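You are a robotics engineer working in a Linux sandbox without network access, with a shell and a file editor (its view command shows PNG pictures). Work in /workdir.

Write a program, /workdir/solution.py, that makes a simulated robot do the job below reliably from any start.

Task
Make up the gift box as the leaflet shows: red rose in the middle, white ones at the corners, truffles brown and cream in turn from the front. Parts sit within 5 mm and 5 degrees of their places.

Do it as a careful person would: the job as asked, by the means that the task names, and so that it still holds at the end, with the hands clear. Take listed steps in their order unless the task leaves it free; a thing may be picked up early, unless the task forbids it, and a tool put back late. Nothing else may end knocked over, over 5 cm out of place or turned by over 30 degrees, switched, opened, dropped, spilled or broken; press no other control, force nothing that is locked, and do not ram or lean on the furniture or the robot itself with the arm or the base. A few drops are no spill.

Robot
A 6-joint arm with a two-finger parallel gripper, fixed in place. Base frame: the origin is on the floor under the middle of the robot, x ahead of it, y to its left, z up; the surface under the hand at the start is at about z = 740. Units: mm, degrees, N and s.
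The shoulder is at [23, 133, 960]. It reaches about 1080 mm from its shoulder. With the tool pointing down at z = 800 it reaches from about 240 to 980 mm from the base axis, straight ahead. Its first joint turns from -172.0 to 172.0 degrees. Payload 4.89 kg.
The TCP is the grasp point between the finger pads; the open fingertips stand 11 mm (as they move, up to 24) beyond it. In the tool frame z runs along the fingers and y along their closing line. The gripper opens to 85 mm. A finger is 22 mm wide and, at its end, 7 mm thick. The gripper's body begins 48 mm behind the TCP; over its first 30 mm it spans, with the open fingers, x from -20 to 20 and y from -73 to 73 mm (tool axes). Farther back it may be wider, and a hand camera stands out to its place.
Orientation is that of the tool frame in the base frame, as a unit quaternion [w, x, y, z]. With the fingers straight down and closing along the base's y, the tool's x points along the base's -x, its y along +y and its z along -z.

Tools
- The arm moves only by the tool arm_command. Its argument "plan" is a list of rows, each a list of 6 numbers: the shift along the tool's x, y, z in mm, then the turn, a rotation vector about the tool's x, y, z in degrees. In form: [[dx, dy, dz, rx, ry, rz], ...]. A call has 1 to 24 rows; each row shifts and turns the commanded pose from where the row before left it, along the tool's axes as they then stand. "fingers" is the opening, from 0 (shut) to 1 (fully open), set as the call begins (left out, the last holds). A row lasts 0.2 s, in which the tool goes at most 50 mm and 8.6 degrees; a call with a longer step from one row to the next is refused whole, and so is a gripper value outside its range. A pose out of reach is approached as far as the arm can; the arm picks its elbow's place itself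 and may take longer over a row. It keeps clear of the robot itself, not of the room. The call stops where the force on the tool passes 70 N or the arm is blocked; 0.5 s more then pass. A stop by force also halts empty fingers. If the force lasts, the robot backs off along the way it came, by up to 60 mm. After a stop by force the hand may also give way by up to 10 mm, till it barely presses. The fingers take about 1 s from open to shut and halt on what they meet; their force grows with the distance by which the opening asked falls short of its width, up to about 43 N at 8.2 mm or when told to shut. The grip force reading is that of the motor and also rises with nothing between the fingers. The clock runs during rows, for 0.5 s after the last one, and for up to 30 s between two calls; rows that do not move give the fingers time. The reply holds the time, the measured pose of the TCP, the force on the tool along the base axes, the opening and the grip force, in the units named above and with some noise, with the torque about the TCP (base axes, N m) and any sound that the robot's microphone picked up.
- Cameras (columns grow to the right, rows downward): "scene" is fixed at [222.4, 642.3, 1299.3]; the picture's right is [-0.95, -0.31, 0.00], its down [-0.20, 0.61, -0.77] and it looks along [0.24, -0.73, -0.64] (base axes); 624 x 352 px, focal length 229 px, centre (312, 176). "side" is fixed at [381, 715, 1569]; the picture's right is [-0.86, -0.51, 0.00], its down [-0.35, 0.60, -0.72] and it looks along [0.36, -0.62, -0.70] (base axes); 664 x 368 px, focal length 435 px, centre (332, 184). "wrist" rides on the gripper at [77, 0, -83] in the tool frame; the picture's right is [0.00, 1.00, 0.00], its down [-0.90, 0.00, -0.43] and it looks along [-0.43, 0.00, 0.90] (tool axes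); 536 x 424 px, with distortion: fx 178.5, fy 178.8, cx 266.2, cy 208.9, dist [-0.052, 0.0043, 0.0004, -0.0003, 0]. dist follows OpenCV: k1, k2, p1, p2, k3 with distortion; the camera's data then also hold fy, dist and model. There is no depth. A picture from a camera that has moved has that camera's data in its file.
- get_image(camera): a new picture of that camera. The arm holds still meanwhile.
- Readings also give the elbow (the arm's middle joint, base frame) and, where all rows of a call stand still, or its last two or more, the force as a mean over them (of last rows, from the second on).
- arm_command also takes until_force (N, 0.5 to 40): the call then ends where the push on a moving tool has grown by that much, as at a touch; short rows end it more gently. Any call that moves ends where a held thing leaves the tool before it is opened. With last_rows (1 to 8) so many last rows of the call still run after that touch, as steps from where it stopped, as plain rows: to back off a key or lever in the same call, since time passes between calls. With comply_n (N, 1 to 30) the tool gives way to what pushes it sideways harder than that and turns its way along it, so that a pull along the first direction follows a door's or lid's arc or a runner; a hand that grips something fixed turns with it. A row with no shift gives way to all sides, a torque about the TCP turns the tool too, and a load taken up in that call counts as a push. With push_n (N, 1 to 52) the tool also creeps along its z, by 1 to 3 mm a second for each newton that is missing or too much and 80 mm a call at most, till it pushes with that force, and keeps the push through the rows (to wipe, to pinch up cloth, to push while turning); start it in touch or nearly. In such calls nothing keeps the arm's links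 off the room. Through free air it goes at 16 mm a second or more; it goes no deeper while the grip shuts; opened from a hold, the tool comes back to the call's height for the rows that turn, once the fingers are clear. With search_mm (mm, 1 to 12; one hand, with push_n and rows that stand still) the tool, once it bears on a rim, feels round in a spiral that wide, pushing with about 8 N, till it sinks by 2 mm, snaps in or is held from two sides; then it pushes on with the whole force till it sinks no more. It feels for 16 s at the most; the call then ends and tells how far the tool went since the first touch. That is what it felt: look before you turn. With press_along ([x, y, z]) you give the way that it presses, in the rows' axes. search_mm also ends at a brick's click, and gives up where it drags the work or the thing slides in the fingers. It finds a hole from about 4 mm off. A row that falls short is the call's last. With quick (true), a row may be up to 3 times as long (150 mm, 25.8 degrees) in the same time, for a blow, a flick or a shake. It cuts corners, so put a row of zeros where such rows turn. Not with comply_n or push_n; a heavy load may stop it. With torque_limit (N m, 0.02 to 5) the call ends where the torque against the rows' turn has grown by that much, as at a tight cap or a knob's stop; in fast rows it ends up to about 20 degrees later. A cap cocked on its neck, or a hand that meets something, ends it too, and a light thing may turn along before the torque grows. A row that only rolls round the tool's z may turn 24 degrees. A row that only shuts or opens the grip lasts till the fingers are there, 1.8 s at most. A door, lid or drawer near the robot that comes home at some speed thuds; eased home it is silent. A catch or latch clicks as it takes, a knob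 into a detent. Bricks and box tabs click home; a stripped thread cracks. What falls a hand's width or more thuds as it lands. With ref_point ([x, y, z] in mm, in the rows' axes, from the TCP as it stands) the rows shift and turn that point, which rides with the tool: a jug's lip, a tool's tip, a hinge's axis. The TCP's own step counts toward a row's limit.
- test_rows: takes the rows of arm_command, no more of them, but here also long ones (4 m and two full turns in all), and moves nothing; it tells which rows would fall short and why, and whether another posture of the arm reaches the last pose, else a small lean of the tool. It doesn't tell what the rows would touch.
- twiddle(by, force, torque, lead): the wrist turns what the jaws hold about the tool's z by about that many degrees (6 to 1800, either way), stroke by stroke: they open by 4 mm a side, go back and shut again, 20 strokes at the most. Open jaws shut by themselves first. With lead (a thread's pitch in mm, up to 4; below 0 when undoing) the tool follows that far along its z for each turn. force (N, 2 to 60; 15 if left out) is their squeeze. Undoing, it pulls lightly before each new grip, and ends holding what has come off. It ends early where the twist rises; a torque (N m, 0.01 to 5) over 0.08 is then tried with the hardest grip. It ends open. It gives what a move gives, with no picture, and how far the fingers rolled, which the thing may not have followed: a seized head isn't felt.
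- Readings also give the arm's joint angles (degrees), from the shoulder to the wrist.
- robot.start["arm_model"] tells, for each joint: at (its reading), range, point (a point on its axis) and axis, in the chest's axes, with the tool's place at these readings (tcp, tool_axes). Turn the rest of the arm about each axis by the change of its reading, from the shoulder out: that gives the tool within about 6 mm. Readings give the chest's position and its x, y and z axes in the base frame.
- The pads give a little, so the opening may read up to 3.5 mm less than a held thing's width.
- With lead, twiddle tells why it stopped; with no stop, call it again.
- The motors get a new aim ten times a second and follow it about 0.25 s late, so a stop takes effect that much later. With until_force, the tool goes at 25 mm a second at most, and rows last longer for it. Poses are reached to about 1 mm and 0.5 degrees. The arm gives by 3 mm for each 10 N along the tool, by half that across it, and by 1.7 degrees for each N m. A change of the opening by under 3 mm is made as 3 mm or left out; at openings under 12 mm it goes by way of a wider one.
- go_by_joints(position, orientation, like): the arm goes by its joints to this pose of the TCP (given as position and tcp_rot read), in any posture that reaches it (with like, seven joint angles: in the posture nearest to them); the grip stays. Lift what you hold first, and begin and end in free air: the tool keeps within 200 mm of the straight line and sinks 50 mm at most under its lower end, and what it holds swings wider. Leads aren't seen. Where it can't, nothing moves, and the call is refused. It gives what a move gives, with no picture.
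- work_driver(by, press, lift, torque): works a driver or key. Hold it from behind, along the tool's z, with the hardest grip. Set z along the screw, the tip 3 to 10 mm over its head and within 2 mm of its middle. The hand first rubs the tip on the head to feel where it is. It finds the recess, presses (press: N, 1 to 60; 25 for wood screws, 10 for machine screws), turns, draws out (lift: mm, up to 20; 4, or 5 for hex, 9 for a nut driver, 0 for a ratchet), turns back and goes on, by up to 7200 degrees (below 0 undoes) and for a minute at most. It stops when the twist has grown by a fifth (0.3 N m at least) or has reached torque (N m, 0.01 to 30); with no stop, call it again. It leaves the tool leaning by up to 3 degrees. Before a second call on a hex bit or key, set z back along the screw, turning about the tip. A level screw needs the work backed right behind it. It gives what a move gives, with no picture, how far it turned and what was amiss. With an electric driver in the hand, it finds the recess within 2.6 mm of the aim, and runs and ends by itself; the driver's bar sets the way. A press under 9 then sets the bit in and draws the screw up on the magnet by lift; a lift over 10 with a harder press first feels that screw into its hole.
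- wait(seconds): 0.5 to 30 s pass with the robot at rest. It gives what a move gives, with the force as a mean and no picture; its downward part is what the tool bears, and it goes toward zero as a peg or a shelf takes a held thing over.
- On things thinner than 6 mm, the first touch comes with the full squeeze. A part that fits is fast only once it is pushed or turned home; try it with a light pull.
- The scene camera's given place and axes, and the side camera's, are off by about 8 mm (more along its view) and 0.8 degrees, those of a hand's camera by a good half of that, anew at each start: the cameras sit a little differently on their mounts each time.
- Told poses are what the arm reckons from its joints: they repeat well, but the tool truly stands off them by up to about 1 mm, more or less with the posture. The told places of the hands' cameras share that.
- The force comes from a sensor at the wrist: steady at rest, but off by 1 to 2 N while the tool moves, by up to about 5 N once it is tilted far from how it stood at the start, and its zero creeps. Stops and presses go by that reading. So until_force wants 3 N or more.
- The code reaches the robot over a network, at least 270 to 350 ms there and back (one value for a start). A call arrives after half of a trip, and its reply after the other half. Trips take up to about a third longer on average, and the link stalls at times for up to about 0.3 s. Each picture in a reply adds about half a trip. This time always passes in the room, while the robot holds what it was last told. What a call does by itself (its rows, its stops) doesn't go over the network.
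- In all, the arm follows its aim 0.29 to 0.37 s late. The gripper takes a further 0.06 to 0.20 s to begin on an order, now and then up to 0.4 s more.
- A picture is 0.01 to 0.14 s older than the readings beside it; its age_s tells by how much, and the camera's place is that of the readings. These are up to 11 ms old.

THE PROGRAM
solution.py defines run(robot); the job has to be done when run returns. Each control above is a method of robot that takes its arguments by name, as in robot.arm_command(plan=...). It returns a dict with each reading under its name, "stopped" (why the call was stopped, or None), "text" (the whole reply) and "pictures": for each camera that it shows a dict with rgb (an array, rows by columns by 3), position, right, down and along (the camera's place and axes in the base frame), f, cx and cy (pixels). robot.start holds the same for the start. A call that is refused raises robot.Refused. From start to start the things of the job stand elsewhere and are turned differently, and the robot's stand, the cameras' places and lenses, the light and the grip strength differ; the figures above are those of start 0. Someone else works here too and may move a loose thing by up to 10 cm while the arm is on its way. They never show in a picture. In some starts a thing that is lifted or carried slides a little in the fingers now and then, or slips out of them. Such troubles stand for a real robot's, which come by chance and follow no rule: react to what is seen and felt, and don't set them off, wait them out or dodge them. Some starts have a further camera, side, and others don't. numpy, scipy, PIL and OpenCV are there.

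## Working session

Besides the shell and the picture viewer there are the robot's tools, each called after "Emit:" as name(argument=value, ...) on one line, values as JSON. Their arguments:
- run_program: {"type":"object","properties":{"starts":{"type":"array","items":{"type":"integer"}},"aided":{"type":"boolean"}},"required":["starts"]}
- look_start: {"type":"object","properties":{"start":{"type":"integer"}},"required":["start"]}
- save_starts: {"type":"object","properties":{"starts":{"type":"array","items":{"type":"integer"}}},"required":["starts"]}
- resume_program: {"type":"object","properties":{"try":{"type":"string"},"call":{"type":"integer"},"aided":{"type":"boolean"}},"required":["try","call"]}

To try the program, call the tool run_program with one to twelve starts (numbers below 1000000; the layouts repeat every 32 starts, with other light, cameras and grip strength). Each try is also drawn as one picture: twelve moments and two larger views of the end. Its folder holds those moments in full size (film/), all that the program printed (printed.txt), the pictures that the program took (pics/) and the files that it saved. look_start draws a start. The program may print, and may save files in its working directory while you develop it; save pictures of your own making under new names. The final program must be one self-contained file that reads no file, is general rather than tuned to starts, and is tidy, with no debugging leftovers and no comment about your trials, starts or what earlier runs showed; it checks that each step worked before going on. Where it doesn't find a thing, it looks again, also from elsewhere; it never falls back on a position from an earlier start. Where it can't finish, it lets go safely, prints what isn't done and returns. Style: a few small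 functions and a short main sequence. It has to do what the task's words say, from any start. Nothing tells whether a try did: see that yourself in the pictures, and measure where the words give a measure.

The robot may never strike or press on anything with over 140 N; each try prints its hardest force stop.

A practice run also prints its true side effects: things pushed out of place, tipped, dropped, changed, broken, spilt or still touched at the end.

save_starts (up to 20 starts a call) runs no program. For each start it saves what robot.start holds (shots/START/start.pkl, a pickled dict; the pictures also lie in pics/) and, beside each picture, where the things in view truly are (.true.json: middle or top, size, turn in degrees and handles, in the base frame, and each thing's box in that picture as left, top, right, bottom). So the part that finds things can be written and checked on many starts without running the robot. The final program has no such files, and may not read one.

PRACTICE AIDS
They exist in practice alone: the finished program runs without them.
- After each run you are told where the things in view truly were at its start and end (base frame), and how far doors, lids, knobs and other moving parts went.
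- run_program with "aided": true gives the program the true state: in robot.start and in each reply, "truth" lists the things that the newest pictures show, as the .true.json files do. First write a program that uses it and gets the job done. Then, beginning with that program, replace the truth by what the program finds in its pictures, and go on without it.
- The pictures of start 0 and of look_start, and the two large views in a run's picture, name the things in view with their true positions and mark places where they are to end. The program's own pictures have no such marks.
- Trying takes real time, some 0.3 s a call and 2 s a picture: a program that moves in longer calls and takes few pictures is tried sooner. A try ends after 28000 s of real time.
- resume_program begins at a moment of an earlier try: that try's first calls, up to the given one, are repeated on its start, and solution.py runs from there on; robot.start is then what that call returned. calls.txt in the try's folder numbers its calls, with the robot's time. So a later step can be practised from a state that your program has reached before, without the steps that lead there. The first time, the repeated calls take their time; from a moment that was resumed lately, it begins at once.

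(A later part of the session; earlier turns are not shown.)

Emit:
resume_program(try="046_start192", call=261)

```text
start 192: the program crashed; ended at 855 s after 168 calls; force stops 0; side effects: none; picture: runs/047_start192/film.png
truly, at the start (base frame, mm): wooden gift box middle [757.0, 39.0, 770.0], turned -90.0 degrees; plywood divider middle [603.0, 87.0, 771.0], turned 14.0 degrees; plastic liner middle [646.0, -205.0, 758.0], turned -91.0 degrees; foam bar middle [849.0, -140.0, 762.0], turned -1.0 degrees; foam bar middle [906.0, -274.0, 762.0], turned -30.0 degrees; foam bar middle [881.0, -438.0, 762.0], turned -51.0 degrees; short rose middle [760.0, 441.0, 795.0], turned -70.0 degrees; short rose middle [831.0, 469.0, 795.0], turned -30.0 degrees; short rose middle [740.0, 274.0, 795.0], turned 10.0 degrees; short rose middle [810.0, 300.0, 795.0], turned 50.0 degrees; short rose middle [884.0, 324.0, 795.0], turned 90.0 degrees; short rose middle [686.0, 414.0, 795.0], turned 130.0 degrees; short rose middle [855.0, 395.0, 795.0], turned 170.0 degrees; short rose middle [714.0, 343.0, 795.0], turned -150.0 degrees; short rose middle [785.0, 369.0, 795.0], turned -110.0 degrees; truffle insert middle [640.0, -478.0, 765.0], turned 133.0 degrees
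truly, at the end (base frame, mm): wooden gift box middle [757.0, 39.0, 770.0], turned -90.0 degrees; plywood divider middle [756.0, -18.0, 773.0], turned 90.0 degrees; plastic liner middle [759.0, 77.0, 766.0], turned -90.0 degrees; foam bar middle [702.0, 77.0, 774.0], turned 90.0 degrees; foam bar middle [813.0, 76.0, 774.0], turned -89.0 degrees; foam bar middle [756.0, 76.0, 774.0], turned -90.0 degrees; short rose middle [760.0, 441.0, 795.0], turned -70.0 degrees; short rose middle [831.0, 469.0, 795.0], turned -30.0 degrees; short rose middle [740.0, 274.0, 795.0], turned 10.0 degrees; short rose middle [810.0, 300.0, 795.0], turned 50.0 degrees; short rose middle [884.0, 324.0, 795.0], turned 90.0 degrees; short rose middle [686.0, 414.0, 795.0], turned 130.0 degrees; short rose middle [855.0, 395.0, 795.0], turned 170.0 degrees; short rose middle [714.0, 343.0, 795.0], turned -150.0 degrees; short rose middle [785.0, 369.0, 795.0], turned -110.0 degrees; truffle insert middle [757.0, -58.0, 773.0], turned -90.0 degrees
Traceback (most recent call last):
  File "solution.py", line 1427, in run
    arm.grip(20); arm.travel(shifted(goal, UP * 45)); arm.enter(goal, 20); arm.grip(0); arm.load = inv(g); arm.rise(45, step=15)
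                                                                                                           ~~~~~~~~^^^^^^^^^^^^^
  File "solution.py", line 650, in rise
    self.go(leaned(shifted(self.pose, UP * height)), step=step)
    ~~~~~~~^^^^^^^^^^^^^^^^^^^^^^^^^^^^^^^^^^^^^^^^^^^^^^^^^^^^
  File "solution.py", line 613, in go
    if not self.move(*goals, **options) or norm(at(self.pose) - at(goals[-1])) > 12:
           ~~~~~~~~~^^^^^^^^^^^^^^^^^^^
  File "solution.py", line 606, in move
    stopped = self.read(self.robot.arm_command(plan=rows[i:i + 24], **options))['stopped']
              ~~~~~~~~~^^^^^^^^^^^^^^^^^^^^^^^^^^^^^^^^^^^^^^^^^^^^^^^^^^^^^^^^
  File "solution.py", line 589, in read
    raise Astray('the part slipped out of the fingers', at(self.pose @ load))
<run_path>.Astray: the part slipped out of the fingers
```

```bash
cd /workdir; grep RES runs/047_start192/log.txt; tail -30 runs/047_start192/log.txt; cat tmp/exp.py; ls runs/047_start192 runs/047_start192/pics | head -80
```

```text
[23 629s] RES 0 (0, 0, 0) tries 1 sx 0 left 3.0 top 0.8 1.2 insert (95.8 -0.6 8.0 y-0.0)
[158 833s] RES 1 (5, 2, 1.5) tries 15 sx -1 left 16.4 top -4.4 -10.4 insert (96.0 -0.6 8.0 y-0.1)
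[128 783s]     fit white by (0.4 0.0 0.0 y0.1) 1.00
[128 783s]     fit gold by (-0.2 -0.1 0.0 y-0.1) 0.75
[128 783s]   see_built v insert -> True (96.0 -0.6 8.0 y-0.3)
[131 790s]    STOP stopped in row 7: the force on the tool changed by as much a  [836.3, -64.6, 866.6] [0.9, 0.3, 0.2] [-0.09, 0.14, 0.05] 1.6
[131 790s]   enter (835.2 -63.2 850.4 y-90.3 t5.0) 14 -> 16.37 
[134 792s]     fit white by (0.1 0.5 0.0 y-0.2) 1.00
[134 792s]     fit gold by (-0.3 0.1 0.0 y-0.1) 0.72
[134 792s]   see_built v insert -> True (95.7 -0.5 8.0 y-0.3)
[140 802s]    STOP stopped in row 7: the force on the tool changed by as much a  [838.4, -64.1, 866.2] [1.0, 0.4, 0.3] [-0.09, 0.14, 0.04] 1.6
[140 802s]   enter (836.9 -63.4 850.4 y-90.6 t5.0) 14 -> 15.97 
[143 805s]     fit white by (0.1 -0.3 0.0 y0.0) 0.97
[143 805s]     fit gold by (-0.3 0.0 0.0 y0.1) 0.74
[143 805s]   see_built v insert -> True (95.5 -0.4 8.0 y-0.3)
[149 815s]    STOP stopped in row 8: the force on the tool changed by as much a  [834.5, -64.4, 866.6] [0.2, 0.3, -0.7] [-0.06, 0.1, 0.01] 1.6
[149 815s]   enter (834.6 -63.2 850.4 y-90.5 t5.0) 14 -> 16.36 
[152 824s]    STOP stopped in row 5: the force on the tool changed by as much a  [831.4, -59.7, 864.0] [0.2, 0.1, -0.1] [-0.04, 0.02, 0.02] 1.6
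[153 826s]    grip 13.6 -> 14.0 f0.2 F[0.1, 0.2, -0.2]
[156 831s]     fit white by (-0.6 -0.4 0.0 y-0.1) 0.90
[156 831s]     fit gold by (0.3 -0.1 0.0 y0.2) 0.54
[156 831s]   see_built v insert [4. 4. 0. 0. 0. 4.] -> True (95.8 -0.5 8.0 y-0.1)
[156 831s]     fit pale by (-4.4 -0.0 0.0 y0.0) 1.00
[158 833s]     fit white by (-0.2 0.1 0.0 y0.0) 0.90
[158 833s]     fit gold by (0.2 -0.0 0.0 y-0.1) 0.54
[158 833s]   see_built v insert [4. 4. 0. 0. 0. 4.] -> True (96.0 -0.6 8.0 y-0.1)
[158 833s]     fit pale by (-10.4 0.0 0.0 y-0.1) 1.00
[158 833s] RES 1 (5, 2, 1.5) tries 15 sx -1 left 16.4 top -4.4 -10.4 insert (96.0 -0.6 8.0 y-0.1)
[159 835s]    grip 20.0 -> 20.0 f0.1 F[0.1, 0.8, -0.2]
[165 850s]   enter (835.2 -57.2 850.3 y-90.4) 20 -> -0.18 
[166 852s]    grip 0.0 -> 0.0 f31.3 F[0.1, 0.2, -0.2]
[168 855s]    grip 0.0 -> 0.0 f31.8 F[0.1, 0.6, -0.4]
def run(robot):
    job = Job(_Robot(robot)); arm, bench = job.arm, job.bench; step = job.todo[0]; part = step.part
    job.take(step); out = []
    for k in range(16):
        roll, lean, push = [(0, 0, 0), (5, 2, 1.5), (5, 2.5, 1), (5, 0, 0)][k % 4]
        for n, sx in enumerate([0, .5, -.5, 1, -1] * 3):
            job.hover(step); place = bench.place(step)
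            goal = place @ nudge([sx, 0, -2 + 27.5 * np.sin(np.radians(roll)), roll, 0, 0]) @ inv(arm.load)
            arm.go(shifted(goal, UP * min(arm.pose[2, 3] - goal[2, 3], 40)), step=20)
            left = arm.enter(goal, 14)
            if left < 6: break
            arm.rise(20, step=10)
        if roll:
            s = (1 if k % 8 < 4 else -1)
            foot = place @ flat(sx, 0, left - 2)
            arm.go(foot @ nudge([-s * push, 0, 2.5, 0, -s * lean, 0]) @ inv(arm.load), step=1)
            l2 = arm.lower(foot @ nudge([-s * push, 0, -2, 0, -s * lean, 0]) @ inv(arm.load), step=1, force=3)
        arm.release(12); m = []
        for h in (200, 150):
            v = arm.look_at(carry(place, [-110, 0, 60]), h, yaw_of(place), off=-5); bench.see_box(v); bench.see_built(v, step.base, LYING)
            m.append(at(inv(bench.place(step)) @ part.boxed.fit(v, bench.place(step), LYING, (8, 4, 2.5, 1.5), least=.2)[0])[0])
        say('RES', k, (roll, lean, push), 'tries', n + 1, 'sx', sx, 'left %.1f' % left, 'top %.1f %.1f' % tuple(m), 'insert', _p(bench.built[step.base]))
        g = part.grasp(part.grips[0]); goal = bench.place(step) @ g
        arm.grip(20); arm.travel(shifted(goal, UP * 45)); arm.enter(goal, 20); arm.grip(0); arm.load = inv(g); arm.rise(45, step=15)
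    job.put(step)
runs/047_start192:
calls.txt
film
film.png
log.txt
pics
printed.txt
solution.py

runs/047_start192/pics:
304_wrist.json
304_wrist.png
307_wrist.json
307_wrist.png
310_wrist.json
310_wrist.png
316_wrist.json
316_wrist.png
327_wrist.json
327_wrist.png
329_wrist.json
329_wrist.png
340_wrist.json
340_wrist.png
350_wrist.json
350_wrist.png
359_wrist.json
359_wrist.png
365_wrist.json
365_wrist.png
375_wrist.json
375_wrist.png
384_wrist.json
384_wrist.png
393_wrist.json
393_wrist.png
403_wrist.json
403_wrist.png
409_wrist.json
409_wrist.png
415_wrist.json
415_wrist.png
425_wrist.json
425_wrist.png
432_wrist.json
432_wrist.png
438_wrist.json
438_wrist.png
444_wrist.json
444_wrist.png
454_wrist.json
454_wrist.png
467_wrist.json
467_wrist.png
469_wrist.json
469_wrist.png
```

```bash
cd /workdir; cat src/p1_geometry.py src/p4_arm.py src/p5_parts.py
```

```text
from dataclasses import dataclass, replace
from itertools import combinations, product

import cv2
import numpy as np
from scipy import ndimage
from scipy.spatial.transform import Rotation

# ---------------------------------------------------------------- geometry (mm, degrees)

X, Y, UP = np.eye(3)
TABLE = 740
inv = np.linalg.inv
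norm = np.linalg.norm


def rot(vector):
    return Rotation.from_rotvec(vector, degrees=True).as_matrix()


def rotvec(matrix):
    return Rotation.from_matrix(matrix).as_rotvec(degrees=True)


def unit(angle):
    return np.array([np.cos(np.radians(angle)), np.sin(np.radians(angle)), 0])


def heading(vector):
    return np.degrees(np.arctan2(vector[1], vector[0]))


def wrap(angle, period=360):
    return (angle + period / 2) % period - period / 2


def frame(position=(0, 0, 0), axes=np.eye(3)):
    pose = np.eye(4)
    pose[:3, :3], pose[:3, 3] = axes, position
    return pose


def flat(x=0, y=0, z=0, yaw=0):
    return frame((x, y, z), rot(UP * yaw))


def nudge(six):
    return frame(six[:3], rot(six[3:]))


def shifted(pose, vector):
    return frame(at(pose) + vector, pose[:3, :3])


def at(pose):
    return pose[:3, 3]


def yaw_of(pose):
    return heading(pose[:3, 0])


def carry(pose, points):
    return np.asarray(points, float) @ pose[:3, :3].T + at(pose)


def apart(a, b):
    """Distance of two points, seen from above."""
    return norm(np.subtract(a[:2], b[:2]))


# ---------------------------------------------------------------- the arm

AXIS = np.array([60., 0, 960])      # the first joint, at the shoulder's height
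MAST = 107                          # how far that joint turns before the arm meets its mast
CAMERA = np.array([77., 0, -82])    # in the tool frame
GRIPPER = [[12, y, 26] for y in (-16, 16)] + [[22, y, -45] for y in (-75, 75)]    # its outline when shut
CRUISE = TABLE + 225                # the TCP's height at which a load clears everything


class Trouble(Exception):
    """A step didn't go as it should."""


class Astray(Trouble):
    """A part is neither in the hand nor in its place, but somewhere near a spot."""

    def __init__(self, text, spot):
        super().__init__(text)
        self.spot = spot


def hand(position, yaw, lean=(0, 0, 0)):
    """A pose of the TCP with the fingers down, closing across yaw, and the camera behind them."""
    return frame(position, rot(lean) @ rot(UP * yaw) @ np.diag([-1., 1, -1]))


def posture(pose):
    """The first joint's angle at a pose, and the span from the shoulder to the forearm's end."""
    wrist = at(pose) - 242 * pose[:3, 2] - AXIS
    bearing = heading(wrist) - np.degrees(np.arcsin(134 / max(norm(wrist[:2]), 134)))
    side = unit(bearing + 90)
    link = np.cross(side, pose[:3, 2])
    return bearing, norm(wrist - 134 * side + 100 * link / norm(link))


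def reachable(pose):
    """Within the arm's length, and short of the mast behind it."""
    bearing, span = posture(pose)
    return abs(bearing) < MAST and span < 808


def hard_way(pose):
    """The heading in which a pose lies out of reach: outward, or round towards the mast."""
    bearing = posture(pose)[0]
    return heading(at(pose) - AXIS) + 90 * np.sign(bearing) * (abs(bearing) >= MAST)


def leaned(pose):
    """The pose with the least lean that the arm needs to get there."""
    axis = -unit(hard_way(pose) + 90)
    poses = (frame(at(pose), rot(angle * axis) @ pose[:3, :3]) for angle in range(45))
    return next((p for p in poses if reachable(p)), pose)


def coordinates(pose):
    """Position, yaw and lean, with the yaw counted so that the last joint stays in its range."""
    axis = np.cross(-UP, pose[:3, 2])
    lean = np.degrees(axis / np.sinc(np.arccos(np.clip(-pose[2, 2], -1, 1)) / np.pi))
    bearing = posture(pose)[0]
    return np.r_[at(pose), bearing + wrap(heading(-rot(-lean) @ pose[:3, 0]) - bearing), lean]


def twist(pose):
    """About the last joint's angle at a pose."""
    return posture(pose)[0] - coordinates(pose)[3]


def clearance(pose, gap, points):
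    """The least distance from the hand to things that stand up to these points."""
    x, y, z = carry(inv(pose), points).T
    up = fingertip(gap) - z
    half_width = np.minimum(gap / 2 + np.interp(up, [6, 8, 38, 60], [7, 12.5, 12.5, 40]), 75)
    half_depth = np.interp(-z, [30, 48, 78, 80], [11, 20, 20, 40])
    to_fingers = np.maximum.reduce([abs(x) - half_depth, abs(y) - half_width, -up])
    to_camera = np.maximum(np.hypot(x - CAMERA[0], y) - 32, z - CAMERA[2] - 22)
    return np.minimum(to_fingers, to_camera).min()


def effort(pose, gap, points):
    """How awkward a pose of the hand is, by its lean, the wrist's twist and the lack of room."""
    lean, turn = norm(coordinates(pose)[4:]), abs(twist(pose))
    if lean > 66 or turn > 165 or not all(reachable(p) and posture(p)[1] > 300 for p in (pose, pose @ flat(z=-45))):
        return np.inf
    return lean / 12 + turn / 60 - min(clearance(pose, gap, points), 12)


class Arm:
    def __init__(self, robot):
        self.robot, self.mount, self.gains = robot, np.eye(4), np.ones(3)
        self.offsets = []       # of the TCP's place, as the camera's data give it, from its readings
        self.load = None        # the held part's pose in the hand
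        self.read(robot.start)

    def read(self, reply):
        self.reading = frame(reply['position'], Rotation.from_quat(np.roll(reply['tcp_rot'], -1)).as_matrix())
        self.pose = shifted(self.reading, np.mean(self.offsets or [0], axis=0))
        self.gap, self.squeeze = reply['finger_gap'], reply['grasp_force']
        if self.load is not None and not self.holding:      # the part may only have shifted to a narrower place
            load, self.load = self.load, None
            if not self.tighten():
                raise Astray('the part slipped out of the fingers', at(self.pose @ load))
            self.load = load
        return reply

    @property
    def holding(self):
        return self.gap > .8 and self.squeeze > 1.5

    def move(self, *goals, step=42, **options):
        """Goes straight through the goals. Tells whether nothing stopped it."""
        marks, path = [coordinates(p) for p in (self.pose, *goals)], [self.pose]
        for a, b in zip(marks, marks[1:]):
            turn = abs(b[3] - a[3]) + norm(b[4:] - a[4:])
            count = int(np.ceil(max(norm(b[:3] - a[:3]) / step, turn / 8)))
            path += [hand(q[:3], q[3], q[4:]) for q in np.linspace(a, b, count + 1)[1:]]
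        rows = [np.r_[at(d), rotvec(d[:3, :3])].tolist() for d in (inv(a) @ b for a, b in zip(path, path[1:]))]
        for i in range(0, len(rows), 24):
            stopped = self.read(self.robot.arm_command(plan=rows[i:i + 24], **options))['stopped']
            if stopped:     # a part that only shifts in the fingers stops the call too
                return 'left the tool' in stopped and len(goals) == 1 and self.move(*goals, step=step, **options)
        return True

    def go(self, *goals, **options):
        """A move through free air, which has to arrive."""
        if not self.move(*goals, **options) or norm(at(self.pose) - at(goals[-1])) > 12:
            raise Trouble('the arm fell short of its goal')

    def travel(self, goal, cruise=CRUISE):
        """Up to a safe height, across and down to the goal. Long ways keep to the nearer end's radius."""
        distance = apart(at(self.pose), at(goal))
        if distance < 25 and abs(twist(goal) - twist(self.pose)) < 25:
            return self.go(goal)
        way = [shifted(p, UP * max(cruise - p[2, 3], 0)) for p in (self.pose, goal)]
        near, far = sorted(way, key=lambda p: norm(at(p)[:2]))
        excess = norm(at(far)[:2]) - norm(at(near)[:2])
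        if excess > 60 and distance > excess + 60:
            way.insert(1, shifted(far, -excess * unit(posture(far)[0])))
        self.go(*map(leaned, way), goal)

    def settle(self, goal):
        """Takes up what a move has left over."""
        for _ in range(3):
            error = inv(self.pose) @ goal
            if norm(at(error)[:2]) < .5 and norm(at(error)) < 1.5 and norm(rotvec(error[:3, :3])) < .3:
                return
            self.go(goal, step=10)

    def lower(self, goal, step=5, force=4):
        """Goes slowly until it touches something. Gives the height that is left."""
        self.move(goal, step=step, until_force=force)
        return self.pose[2, 3] - goal[2, 3]

    def enter(self, goal, depth):
        """Lines up over an opening that deep and goes in until it touches. Gives the height that is left."""
        entry = shifted(goal, UP * (depth + 5))
        if self.lower(entry, step=3) < 2:
            self.settle(entry)
            self.lower(goal, step=np.clip(depth / 14, 1, 2.5))
        return self.pose[2, 3] - goal[2, 3]

    def rise(self, height, step=42):
        self.go(leaned(shifted(self.pose, UP * height)), step=step)

    def grip(self, gap):
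        self.read(self.robot.arm_command(plan=[[0.] * 6], fingers=gap / 85))

    def tighten(self):
        self.grip(max(self.gap - 5, 0))
        return self.holding

    def seize(self, gap, width):
        """Closes to an opening. Tells whether the fingers then hold a thing of about that width."""
        self.grip(gap)
        return (self.holding or gap > 0 and self.tighten()) and abs(self.gap - width) < 2 + width / 6

    def release(self, by):
        self.load = None
        self.grip(min(self.gap + by, 85))
        self.go(leaned(self.pose @ flat(z=-40)), step=15)

    def look(self):
        picture = self.robot.get_image(camera='wrist')['pictures']['wrist']
        self.offsets.append(picture['position'] - carry(self.reading, CAMERA))
        self.pose = shifted(self.reading, self.offsets[-1])
        return View(picture, self.pose, self.gap, self.mount, self.gains)

    def look_at(self, point, height, yaw=None, off=5, lean=0):
        """A picture from over a point, or from as near as the arm gets. The point lies off degrees ahead."""
        if yaw is None:
            yaw = heading(point) + np.clip(wrap(coordinates(self.pose)[3] - heading(point)), -160, 140)
        axes = hand(point, yaw, lean * unit(yaw))[:3, :3]
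        pose = frame(point - axes @ (height * rot(-off * Y)[:, 2] + CAMERA), axes)
        while not reachable(pose):
            pose = shifted(pose, -5 * unit(hard_way(pose)))
        self.travel(pose)
        return self.look()


# ---------------------------------------------------------------- the parts and the leaflet's steps
# The box's x runs to the right and its y to the back, as seen from its label.

WELLS = (-65.6, -26.8, 12.1, 50.9)      # along the insert, from the front
SLOT = 80.4                             # the card's place along the insert
ROWS = (-56, 0, 56)                     # the roses' grid
FLOOR = 8                               # the box's

BOX = Shape(rectangle(268, 194, 60, wall=60) + rectangle(252, 178, 60, way=-1)[::2], 60, (0, 0, 1), 'white')
PLATE = Shape(rectangle(230, 60, 4), 4, (0, 0, 1), 'white')
BOARD = Shape(rectangle(6, 175, 50), 50, (0, 1, 0), 'wood', inset=3, grain=2)
TRAY = Shape(rectangle(168, 174, 36, wall=36, corner=9), 36, (-1, 0, .8), 'black', twins=(flat(yaw=90),))
RIM = Shape(rectangle(168, 174, 36, corner=9, sides=(-X, Y, -Y)), 36, (-.33, -.33, -.33), 'black')
HOLES = [probe for x in ROWS for probe in circle(9, 43, -1, (x, 0), 8)]
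FOAM = Shape(rectangle(159, 54, 44, wall=44) + HOLES, 44, (-.8, 1, -.2), 'green')
CUPS = [probe for y in WELLS for probe in circle(29, 38, -1, (0, y))]
GOLD = Shape(edge([28.5, -8, 38], X, 152, 38) + edge([-28.5, -8, 38], -X, 152, 38)
             + edge([0, -87, 38], -Y, 50, 38) + edge([0, 87, 50], Y, 50, 50)
             + edge([0, SLOT - 1.6, 50], Y, 50) + edge([0, SLOT + 1.6, 50], -Y, 50) + CUPS,
             38, (0, 1, -1), 'gold', period=360, inset=2.5, twins=(flat(y=WELLS[0] + WELLS[3], yaw=180),))
PAPER = Strip(rectangle(2, 55, 60), 60, None, 'pale', period=360, grain=.7)
HOLDER = [[x, y, 13.5] for x in range(-13, 48, 10) for y in range(-50, 51, 10)]     # its top, from the card in it


@dataclass(eq=False)
class Part:
    name: str
    shape: Shape
    foot: float             # its height over the table while it waits
    grips: list             # (x, y, yaw) of the hand on it
    depth: float            # of the fingertips below its top
    width: float            # between the fingers
    opening: float          # to take it
    closing: float          # the opening to ask for, which sets the squeeze
    release: float          # how far the fingers open to let go
    sink: float             # how far the hand takes it down into the box or the part that takes it
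    short: float            # how far short of that it may be felt to stop
    drop: float = 0         # how far it then slides by itself, where there's no room for the fingers
    lift: float = 100       # its height over the table while it's carried
    boxed: Shape = None     # how it looks in the box, if different
    beside: tuple = ()      # a shape next to which it waits, and the places there
    block: Block = None     # its bulk, to find and lift it after a fall

    def __post_init__(self):
        self.boxed = self.boxed or self.shape

    def grasp(self, grip):
        """The hand's pose on the part."""
        return hand([*grip[:2], self.shape.top - self.depth + fingertip(self.width)], grip[2])

    def holds(self):
        """All ways to hold its block, the usual ones among them."""
        usual = (inv(self.block.middle) @ self.grasp(grip) for grip in self.grips)
        return [*self.block.holds(), *(Hold(pose, pose, self.width, self.opening, -8) for pose in usual)]


def truffle(name, channel, colour, x):
    ring = Shape(circle(14.6, 30) + circle(9.6, 30, -1), 30, channel, colour, 1, spots=circle(4, 30), grain=1)
    return Part(name, ring, 3.5, [(0, 0, 90)], 16.5, 25.6, 38, 21, 6, sink=13, short=4, drop=3.5, lift=120,
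                beside=(PLATE, flat(x), flat(-x)))


def rose(colour, yaw, closing):
    head = Head(circle(50, 92, wall=25), 92, None, colour, spots=circle(10, 92) + circle(22, 92), grain=1.5)
    return Part(colour + ' rose', head, 5, [(0, 0, yaw)], 28, 34, 52, closing, 8, sink=45, short=9, lift=130)


DIVIDER = Part('divider', BOARD, 6, [(0, 0, 90)], 25, 6, 20, 0, 8, sink=52, short=20,
               boxed=replace(BOARD, channel=(1, 0, -1)), block=Block((175, 6, 50), 90))
LINER = Part('liner', TRAY, 0, [(82.6, 0, 90), (-82.6, 0, 90), (0, -85.6, 0), (0, 85.6, 0)], 17, 2.8, 20, 0, 11,
             sink=20, short=4, drop=32, boxed=RIM, block=Block((168, 174, 36), hollow=True))
BAR = Part('foam bar', FOAM, 0, [(0, 0, 0)], 17, 47.6, 62, 44, 10, sink=25, short=4, drop=23,
           boxed=replace(FOAM, edges=rectangle(159, 54, 44, sides=(X, -X)) + HOLES), block=Block((159, 54, 44), 0, HOLES))
INSERT = Part('insert', GOLD, 0, [(0, -7.35, 180), (0, -7.35, 0)], 14, 16.4, 30, 0, 11, sink=52, short=20,
              block=Block((174, 57, 38), 90, CUPS, topsy=False))
CARD = Part('card', PAPER, 6.5, [(0, 0, 90), (0, 0, -90)], 20, 1.6, 20, 0, 12, sink=12, short=6, lift=120,
            boxed=Shape(edge([.8, 0, 60], X, 50), 60, (0, 0, 1), 'pale', inset=3),
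            beside=(BOARD, flat(-33)))
BROWN = truffle('brown truffle', (1, 0, -.8), 'brown', 29)
CREAM = truffle('cream truffle', (0, -.5, -.5), 'pale', 87)
RED, WHITE, PINK = rose('red', 2, 29.8), rose('white', 7, 30.2), rose('pink', -3, 29.2)


@dataclass(eq=False)
class Step:
    part: Part
    place: np.ndarray       # on its base
    base: 'Step' = None     # the step whose part takes it; the box if None
    way: tuple = ()         # poses on its base through which it goes in, if not straight down


def tuck(row):
    """A bar's way into the loose liner: the left end dips in and draws the liner up to it, then the right follows."""
    marks = (4, .95, 62, 8), (4, .95, 40, 8), (-4.2, .95, 40, 8), (-4.2, .95, 27, 0), (1.5, 1, 27, 0)
    return [nudge([x, share * row, z, 0, -tilt, 0]) for x, share, z, tilt in marks]


def leaflet():
    liner, insert = Step(LINER, flat(-38.3, 0, FLOOR)), Step(INSERT, flat(95, 0, FLOOR))
    bars = {row: Step(BAR, flat(0, row, 4), liner, tuck(row)) for row in sorted(ROWS, key=abs, reverse=True)}
    truffles = [Step(part, flat(0, y, 22), insert) for part, y in zip((BROWN, CREAM, BROWN, CREAM), WELLS)]
    card = Step(CARD, flat(0, SLOT, 38, 90), insert)
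    roses = [Step(part, flat(x, 0, -1, 45), bars[row]) for off_middle, part in ((0, RED), (2, WHITE), (1, PINK))
             for row in ROWS[::-1] for x in ROWS if np.count_nonzero([x, row]) == off_middle]
    return [Step(DIVIDER, flat(56, 0, FLOOR)), liner, *bars.values(), insert, *truffles, card, *roses]
```

```bash
cd /workdir; cat src/p7_job.py; cat build.sh; cat dev/debug.py
```

```text
# ---------------------------------------------------------------- the job

class Job:
    def __init__(self, robot):
        self.arm = Arm(robot)
        self.bench = Bench(self.arm)
        self.todo = leaflet()
        self.origin = None      # the hand's pose as it took the held part
        self.misses = []        # where the hand failed to get hold of a part

    @property
    def parts(self):
        return [step.part for step in self.todo]

    def setback(self, pose):
        """The cost of trying again where the hand has failed."""
        return 8 * sum(norm(at(pose) - place) < 20 for place in self.misses)

    def plan_grip(self, step, sighting):
        """The hand's best pose on a part: clear of other things, upright and with little left to turn."""
        part, obstacles, plans = step.part, self.bench.obstacles(but=sighting), []
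        for turn in (0, 180) if part.shape.period < 360 else (0,):
            pose = sighting.pose @ flat(yaw=turn)
            for rank, grip in enumerate(part.grips):
                upright = pose @ part.grasp(grip)
                goal = shifted(leaned(shifted(upright, UP * 45)), -UP * 45)
                lean = norm(coordinates(goal)[4:])
                twists = np.array([twist(goal), twist(self.bench.place(step) @ part.grasp(grip))])
                if reachable(goal) and lean <= (15 if isinstance(part.shape, Head) else 2) and max(abs(twists)) < 165:
                    room = min(clearance(goal, part.opening, obstacles), 12)
                    cost = rank + lean - room + np.ptp(twists) / 60 + self.setback(goal)
                    plans.append((cost, len(plans), goal, pose))
        return min(plans)[2:] if plans else (None, None)

    def pull(self, part, pose):
        """Draws a part that lies out of reach nearer, with the fingertips of the leaning hand."""
        arm, top = self.arm, carry(pose, UP * part.shape.top)
        away = hard_way(hand(top + UP * 65, 0))
        outline = carry(pose, part.shape.points) - top
        far_edge = (outline @ unit(away))[abs(outline @ unit(away + 90)) < 8].max()

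        def tips(reach, lean, height):
            axes = hand(top, heading(top) + 150, -lean * unit(away + 90))[:3, :3]
            return frame(top + reach * unit(away) + UP * height - fingertip(0) * axes[:, 2], axes)

        for reach in [far_edge + 14] * int(far_edge < 45) + [20, 10, 0, -10, -20]:
            for lean in range(30, 56, 4):
                if reachable(tips(reach, lean, 26)) and reachable(tips(reach, lean, -12)):
                    arm.grip(0)
                    arm.travel(tips(reach - 40, lean, 80))
                    arm.go(tips(reach, lean, 26))
                    height = arm.lower(tips(reach, lean, -12), step=2, force=3) - 13.5
                    arm.go(tips(reach, lean, height), tips(reach - 70, lean, height), step=10)
                    return arm.go(tips(reach - 100, lean, 80))
        raise Trouble(f'the {part.name} lies out of reach')

    def take(self, step):
        arm, bench, part = self.arm, self.bench, step.part
        for _ in range(7):
            sighting = bench.locate(part, self.parts)
            goal, pose = self.plan_grip(step, sighting)
            if goal is not None or not part.block:
                break
            self.pull(part, sighting.pose)
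        sighting.failures += 1
        if goal is None:
            raise Trouble(f'the {part.name} stays out of reach')
        on_part = inv(pose) @ goal
        arm.grip(part.opening)
        arm.travel(shifted(goal, UP * 45))
        pose, support = sighting.shape.fit(arm.look(), pose)
        if support < .55:
            raise Trouble(f'the {part.name} is no longer there')
        if arm.enter(pose @ on_part, part.depth) > 4 or not arm.seize(part.closing, part.width):
            self.misses.append(at(goal))
            arm.release(part.opening - arm.gap)
            raise Trouble(f'the grip missed the {part.name}')
        bench.loose.remove(sighting)
        bench.note_beside(sighting, self.parts)
        arm.load, self.origin = inv(on_part), pose @ on_part
        arm.rise(part.lift - part.foot if part.block else 45, step=15)

    def see_stem(self):
        """Updates a rose's pose in the hand from where its stem ends, seen against the bright stand."""
        arm, views = self.arm, []
        for height in (70, 125):
            arm.travel(leaned(shifted(self.origin, UP * height)))
            views.append(arm.look())
        tip = stem_end(views, flat(z=arm.load[2, 3]))
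        if tip is None:
            raise Trouble("the rose's stem is not in sight")
        arm.load = frame(tip, Rotation.align_vectors(-tip, arm.load[:3, 2])[0].as_matrix() @ arm.load[:3, :3])

    def hover(self, step):
        """Brings the held part over its place and looks at that. Tells whether it's still under the part."""
        arm, bench, part = self.arm, self.bench, step.part
        place = bench.place(step)
        for lift in (part.lift, part.lift + 110):
            goal = shifted(place, UP * (TABLE + lift - place[2, 3])) @ inv(arm.load)
            arm.travel(leaned(goal), cruise=goal[2, 3])
            view = arm.look()
            view.cover(part.shape.corners(view.tool @ arm.load))
            if bench.see_box(view):
                if step.base and step.base.part is not LINER:
                    bench.see_built(view, step.base)
                return apart(at(place), at(bench.place(step))) < 15
        raise Trouble('the box is not where it was')

    def put(self, step):
        arm, part = self.arm, step.part
        for shift in ((0, 0), (.8, .8), (-.8, -.8), (.8, -.8), (-.8, .8)):
            if isinstance(part.shape, Head):
                self.see_stem()
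            if not (self.hover(step) or self.hover(step)):
                raise Trouble('the box keeps moving')
            place = self.bench.place(step)
            goal = place @ flat(*shift, part.drop or -2) @ inv(arm.load)
            if step.way:
                way = [place @ inv(step.place) @ pose @ inv(arm.load) for pose in step.way]
                arm.go(way[0], step=10)
                arm.settle(way[0])
                if not arm.move(*way[1:], goal, step=2.5, until_force=8):
                    arm.rise(45, step=10)
                    break
                return arm.release(part.release)
            arm.go(shifted(goal, UP * min(arm.pose[2, 3] - goal[2, 3], part.sink + 70)), step=20)
            if arm.enter(goal, part.sink + 2) < part.short:
                return arm.release(part.release)
            arm.rise(20, step=10)
        raise Trouble(f'the {part.name} does not go in')

    def put_back(self, part):
        self.arm.travel(shifted(self.origin, UP * 60))
        self.arm.enter(self.origin, 45)
        self.arm.release(part.release)

    def stands_ready(self, step, middle):
        """Whether a fallen part stands so that it can be taken as usual. If so, it counts as loose again."""
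        bench, part, pose = self.bench, step.part, middle @ inv(step.part.block.middle)
        shape, foot = (part.shape, part.foot) if bench.on_table(pose) else (part.boxed, FLOOR)
        level = abs(middle[2, 0]) < .07 and middle[2, 2] > .96 and abs(pose[2, 3] - TABLE - foot) < 7
        if not level or not (bench.on_table(pose) or part is DIVIDER and apart(at(pose), at(bench.box)) < 25):
            return False
        sighting = Sighting(shape, flat(*at(middle)[:2], TABLE + foot, yaw_of(pose)), 1, failures=-2)
        bench.loose.append(sighting)
        if bench.confirm(sighting):
            goal = self.plan_grip(step, sighting)[0]
            if goal is None or clearance(goal, part.opening, bench.obstacles(but=sighting)) > 3:
                return True
            bench.loose.remove(sighting)
        return False

    def lift(self, part, middle):
        """Picks a fallen part up however it lies, by a hold that hasn't failed before."""
        arm, steps = self.arm, np.arange(-160, 161, 8)
        if part is DIVIDER and abs(middle[2, 2]) < .2:      # a board that seems nearly flat is pinched as if it were
            middle = middle @ frame(axes=rot(X * np.degrees(np.arctan(middle[2, 2] / middle[2, 1]))))
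        ground = flat(*at(middle)[:2], TABLE - 10 + FLOOR * (not self.bench.on_table(middle)))
        obstacles = np.vstack([self.bench.obstacles(), carry(ground, list(product(steps, steps, [0])))])

        def cost(hold):
            pose = middle @ hold.start
            return hold.cost + effort(pose, hold.opening, obstacles) + self.setback(pose)

        hold = min(part.holds(), key=cost)
        if cost(hold) == np.inf:
            return self.pull(part, middle @ inv(part.block.middle))
        goal = middle @ hold.start
        arm.grip(hold.opening)
        arm.travel(goal @ flat(z=-45))
        if part is INSERT:      # its wells leave the fingers little play
            pose, support = part.shape.fit(arm.look(), middle @ inv(part.block.middle), LOOSE)
            goal = pose @ part.block.middle @ hold.start if support > .6 else goal
            arm.go(goal @ flat(z=-30), step=10)
        if not arm.move(goal, step=3, until_force=4):
            arm.go(arm.pose @ flat(z=min(fingertip(hold.opening) - fingertip(hold.width) + 1.5, -1)))
        left = (inv(arm.pose) @ goal)[2, 3]
        if left > 14 or not arm.seize(max(hold.width - 10, 0), hold.width):
            self.misses.append(at(goal))
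            arm.release(hold.opening - arm.gap)
            raise Trouble(f'the grip missed the fallen {part.name}')
        arm.load = flat(z=left) @ inv(part.block.middle @ hold.end)
        arm.rise(60, step=10)

    def set_down(self, part):
        """Sets a held part down upright, or so that it comes a step nearer to that. Gives the spot.

        A block held by its top and bottom is tipped over. A board held by its edges is laid across a corner of the
        box, where the fingers get at its faces.
        """
        arm, bench, block = self.arm, self.bench, part.block
        on_block = inv(arm.load @ block.middle)
        roll = 90 * round(np.degrees(np.arctan2(on_block[1, 2], -on_block[2, 2])) / 90)
        if part is not DIVIDER:
            roll -= np.clip(roll, -55, 55)
            places = [bench.last[TRAY] @ flat(yaw=yaw) for yaw in (0, 90, 180, 270)]
        else:
            place = flat(-94, 57, BOX.top, 45) if roll % 180 else flat(z=FLOOR)
            places = [bench.box @ place @ flat(yaw=yaw) for yaw in (0, 180)]
        turned, obstacles = frame(axes=rot(-X * roll)), bench.obstacles()
        turned[2, 3] = -carry(turned, block.corners)[:, 2].min()
        goal = min((place @ turned @ on_block for place in places), key=lambda p: effort(p, arm.gap + 10, obstacles))
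        arm.travel(leaned(shifted(goal, UP * 65)))
        arm.lower(shifted(goal, -UP * 15), step=3, force=3)
        spot = at(arm.pose @ inv(on_block))
        arm.release(10)
        return spot

    def inspect(self, step):
        """Checks from above that a part sits in its place."""
        bench, part = self.bench, step.part
        for height in (200, 250):
            vantage = carry(bench.place(step), [-110 * (part is CARD), 0, part.shape.top])
            yaw = yaw_of(bench.place(step)) if part is CARD else None
            view = self.arm.look_at(vantage, height, yaw, off=5 - 10 * (part is CARD))
            bench.see_box(view)
            pose, support = part.boxed.fit(view, bench.place(step), LOOSE, (6, 4, 2.5, 1.5), least=.2)
            if support > .55 and bench.accept(step, pose):
                if part is not LINER:
                    bench.see_built(view, step, LYING)
                return True
        return False

    def retrieve(self, step, middle):
        """Gives None if a part that has gone astray stands ready to be taken, else lifts it and gives its spot."""
        if self.stands_ready(step, middle):
            return None
        self.lift(step.part, middle)
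        return at(middle)

    def install(self, step):
        """Puts one part in its place, and gets it back where it goes astray. Tells whether it's seen to sit there."""
        arm, part, spot, placed = self.arm, step.part, None, False
        for _ in range(24 if part.block else 8):
            try:
                if arm.load is not None and part.block:
                    spot = self.set_down(part)
                elif spot is None:
                    if arm.load is None:
                        self.take(step)
                    self.put(step)
                    spot, placed = at(self.bench.place(step)), True
                elif apart(spot, at(self.bench.place(step))) < 25 and self.inspect(step):
                    return True
                elif part.block:
                    middle = self.bench.hunt(part, spot)
                    if part.block.topsy and self.bench.accept(step, middle @ inv(part.block.middle)):
                        return True
                    spot = self.retrieve(step, middle)
                elif placed:
                    return False
                else:
                    spot = None
            except Trouble as trouble:
                print(f'{part.name}: {trouble}')
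                spot = getattr(trouble, 'spot', spot)
        raise Trouble(f'the {part.name} could not be put in its place')

    def let_go(self):
        """Puts down whatever the hand still holds, and takes the hand clear."""
        try:
            if self.arm.load is not None:
                part = self.todo[0].part
                self.set_down(part) if part.block else self.put_back(part)
            self.arm.rise(100)
        except Trouble as trouble:
            print(f'While letting go, {trouble}.')


def run(robot):
    job, unsure = Job(robot), []
    try:
        job.bench.calibrate()
        job.bench.survey(job.parts)
        while job.todo:
            if not job.install(job.todo[0]):
                unsure.append(job.todo[0].part.name)
            job.todo.pop(0)
    except (Trouble, robot.Refused) as trouble:
        print(f'Stopped, because {trouble}. Not done:', ', '.join(part.name for part in job.parts))
    job.let_go()
    if unsure:
        print('Put in, but not seen to sit right:', ', '.join(unsure))
    elif not job.todo:
        print('The gift box is made up.')
#!/bin/bash
# build.sh final | build.sh [python statements]   (RES(run, call) resumes from a saved state)
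cd /workdir; cat src/p[0-9]_*.py > solution.py
if [ "$1" != final ]; then cat dev/debug.py >> solution.py
python3 - "$@" <<'P'
import sys,glob,pickle,re
for a in sys.argv[1:]:
    m=re.match(r'RES\((\S+),(\d+)\)',a)
    if m:
        S=pickle.load(open(glob.glob(f'runs/{m[1]}*')[0]+'/states.pkl','rb')); a='_RESUME = %r'%S[int(m[2])]
    open('solution.py','a').write(a+'\n')
P
fi
python3 -c "import solution" && wc -l solution.py; rm -rf __pycache__ log.txt


# ================= development logging
import pickle, time, traceback
np.set_printoptions(precision=1, suppress=True, linewidth=200)
_LOG = open('log.txt', 'w'); _PICS = {}; _STATE = dict(call=0, truth=None, t=0)
def say(*a):
    _LOG.write('[%d %.0fs] ' % (_STATE['call'], _STATE['t']) + ' '.join(str(x) for x in a) + '\n'); _LOG.flush()
def _p(T):
    if T is None: return 'None'
    tilt = np.degrees(np.arccos(min(1, abs(T[2, 2]))))
    return '(%.1f %.1f %.1f y%.1f%s)' % (*T[:3, 3], yaw_of(T), ' t%.1f' % tilt if tilt > .3 else '')
class _Robot:
    def __init__(s, r): s.r = r; s.start = r.start; s.Refused = r.Refused
    def arm_command(s, **k):
        _STATE['call'] += 1; r = s.r.arm_command(**k); _STATE['t'] = r['time']
        if r['stopped'] or 'sound' in r['text'] or 'thud' in r['text']: say('   STOP', (r['stopped'] or '')[:60], r['text'][r['text'].find('sound'):][:60] if 'sound' in r['text'] else '', r['position'], r['wrist_force'], r['moment'], r['finger_gap'])
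        if 'fingers' in k: say('   grip %.1f -> %.1f f%.1f F%s' % (k['fingers'] * 85, r['finger_gap'], r['grasp_force'], r['wrist_force']))
        return r
    def get_image(s, **k):
        _STATE['call'] += 1; r = s.r.get_image(**k); _STATE['truth'] = r.get('truth'); return r
_print = print
def print(*a):
    say('PRINT', *a); _STATE['n'] = _STATE.get('n', 0) + 1
    if _STATE['n'] < 9 or 'made up' in str(a[0]): _print('[%d]' % _STATE['call'], str(a[0])[:60], end='; ')
_look = Arm.look
def _lk(s):
    v = _look(s); j = _STATE['job']
    _PICS[_STATE['call']] = dict(gains=s.gains, tool=s.pose, gap=s.gap, mount=s.mount, truth=_STATE['truth'], box=j.bench.box, held=s.load,
                                 built=[(k.part.name, p) for k, p in j.bench.built.items()])
    return v
Arm.look = _lk
def _fmt(x):
    if isinstance(x, np.ndarray) and x.shape == (4, 4): return _p(x)
    if isinstance(x, (tuple, list)): return '[' + ' '.join(_fmt(y) for y in x[:3]) + ']'
    if isinstance(x, Shape): return x.colour
    if isinstance(x, Part): return x.name
    if isinstance(x, Step): return x.part.name
    if isinstance(x, Sighting): return x.shape.colour + _p(x.pose) + '%.2f' % x.support
    if isinstance(x, (float, np.floating)): return '%.2f' % x
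    if isinstance(x, View): return 'v'
    return str(x)
def _wrap(cls, name, extra=None, pre=False):
    if not hasattr(cls, name): return
    f = getattr(cls, name)
    def g(s, *a, **k):
        if pre: say(name.upper(), *map(_fmt, a))
        r = f(s, *a, **k)
        if not pre or extra: say(' ', name, *map(_fmt, a), '->', _fmt(r), extra(s, *a) if extra else '')
        return r
    setattr(cls, name, g)
def _wrapfit(cls):
    f = cls.fit; depth = [0]
    def g(s, view, pose, *a, **k):
        r = f(s, view, pose, *a, **k)
        if not _STATE.get('searching') and not (s is BOX and a and a[0] is KNOWN): say('    fit', s.colour, 'by', _p(inv(pose) @ r[0]), '%.2f' % r[1])
        return r
    cls.fit = g
    h = cls.search
    def k(s, *a, **kw):
        _STATE['searching'] = 1; r = h(s, *a, **kw); _STATE['searching'] = 0
        if a[2] < 290: say('    search', s.colour, _fmt(r))
        return r
    cls.search = k
_wrapfit(Shape); _wrapfit(Head); _wrapfit(Strip)
_wrap(Bench, 'find_box', lambda s: _p(s.box)); _wrap(Bench, 'calibrate', lambda s: _p(s.box) + str(at(s.arm.mount)) + str(rotvec(s.arm.mount[:3, :3])))
_wrap(Bench, 'survey', lambda s, *a: ' '.join(_fmt(x) for x in s.loose))
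_wrap(Bench, 'see_built', lambda s, v, st, *a: _p(s.built.get(st)))
_wrap(Job, 'plan_grip'); _wrap(Job, 'see_stem', lambda s, *a: str(at(s.arm.load)))
_wrap(Arm, 'enter'); 
for _n in ('install', 'pull', 'put', 'inspect', 'put_back', 'lift', 'set_down'): _wrap(Job, _n, pre=True)
_tv = Arm.travel
def _travel(s, goal, *a, **k):
    if norm(coordinates(goal)[4:]) > 20: say('   lean goal', _p(goal), 'tw %.0f' % twist(goal))
    return _tv(s, goal, *a, **k)
Arm.travel = _travel
_wrap(Bench, 'hunt', lambda s, p, *a: _tr(p)); _wrap(Job, 'stands_ready')
_ins = Job.install
_SHAPES = [BOX, PLATE] + [p.shape for p in (DIVIDER, LINER, BAR, INSERT, CARD, BROWN, CREAM, RED, WHITE, PINK)]
_SAVED = {}; _RESUME = None
def _dump(s):
    b = s.bench
    _SAVED[_STATE['call']] = pickle.dumps(dict(gains=s.arm.gains, n=len(s.todo), mount=s.arm.mount, offsets=s.arm.offsets, box=b.box, home=b.home, built={s._all.index(k): p for k, p in b.built.items()},
        loose=[(_SHAPES.index(x.shape), x.pose, x.support) for x in b.loose], last={_SHAPES.index(k): p for k, p in b.last.items() if k in _SHAPES}))
    pickle.dump(_SAVED, open('states.pkl', 'wb'))
def _restore(s):
    r = pickle.loads(_RESUME); b = s.bench; s.arm.mount, s.arm.offsets, b.box, b.home = r['mount'], r['offsets'], r['box'], r['home']
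    s.arm.gains = r.get('gains', np.ones(3)); s.arm.read(s.arm.robot.start); b.built = {s._all[i]: p for i, p in r['built'].items()}; b.loose = [Sighting(_SHAPES[i], p, q) for i, p, q in r['loose']]
    b.last = {_SHAPES[i]: p for i, p in r.get('last', {}).items()}
    s.todo[:] = s._all[len(s._all) - r['n']:]
    b.calibrate = lambda: None; sv = b.survey
    def once(*a): b.survey = sv
    b.survey = once
def _inst(s, step):
    _dump(s)
    if len(s._all) - len(s.todo) >= _LAST: raise Trouble('dev stop')
    try: return _ins(s, step)
    except Trouble as t:
        if step.part.block: raise
        print('SKIP', t)
        if s.arm.load is not None: raise
Job.install = _inst
_init = Job.__init__
def _in(s, r):
    _STATE['job'] = s; _init(s, r); s._all = list(s.todo)
    if _RESUME: _restore(s)
_LAST = 99
Job.__init__ = _in
_run = run
def run(robot):
    t = time.time()
    try: _run(_Robot(robot))
    except Exception: say(traceback.format_exc()); _print(traceback.format_exc()[-300:])
    pickle.dump(_PICS, open('pics.pkl', 'wb')); say('END real %.0f s' % (time.time() - t))
def _tr(part):
    return [(np.round(t['centre']).tolist(), t['tilt']) for t in _STATE['truth'] or [] if part.name.split()[-1] in t['name']]
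def _truth(name, p):
    return min([t for t in _STATE['truth'] if name in t['name']], key=lambda t: norm(np.array(t['centre']) - p))
```

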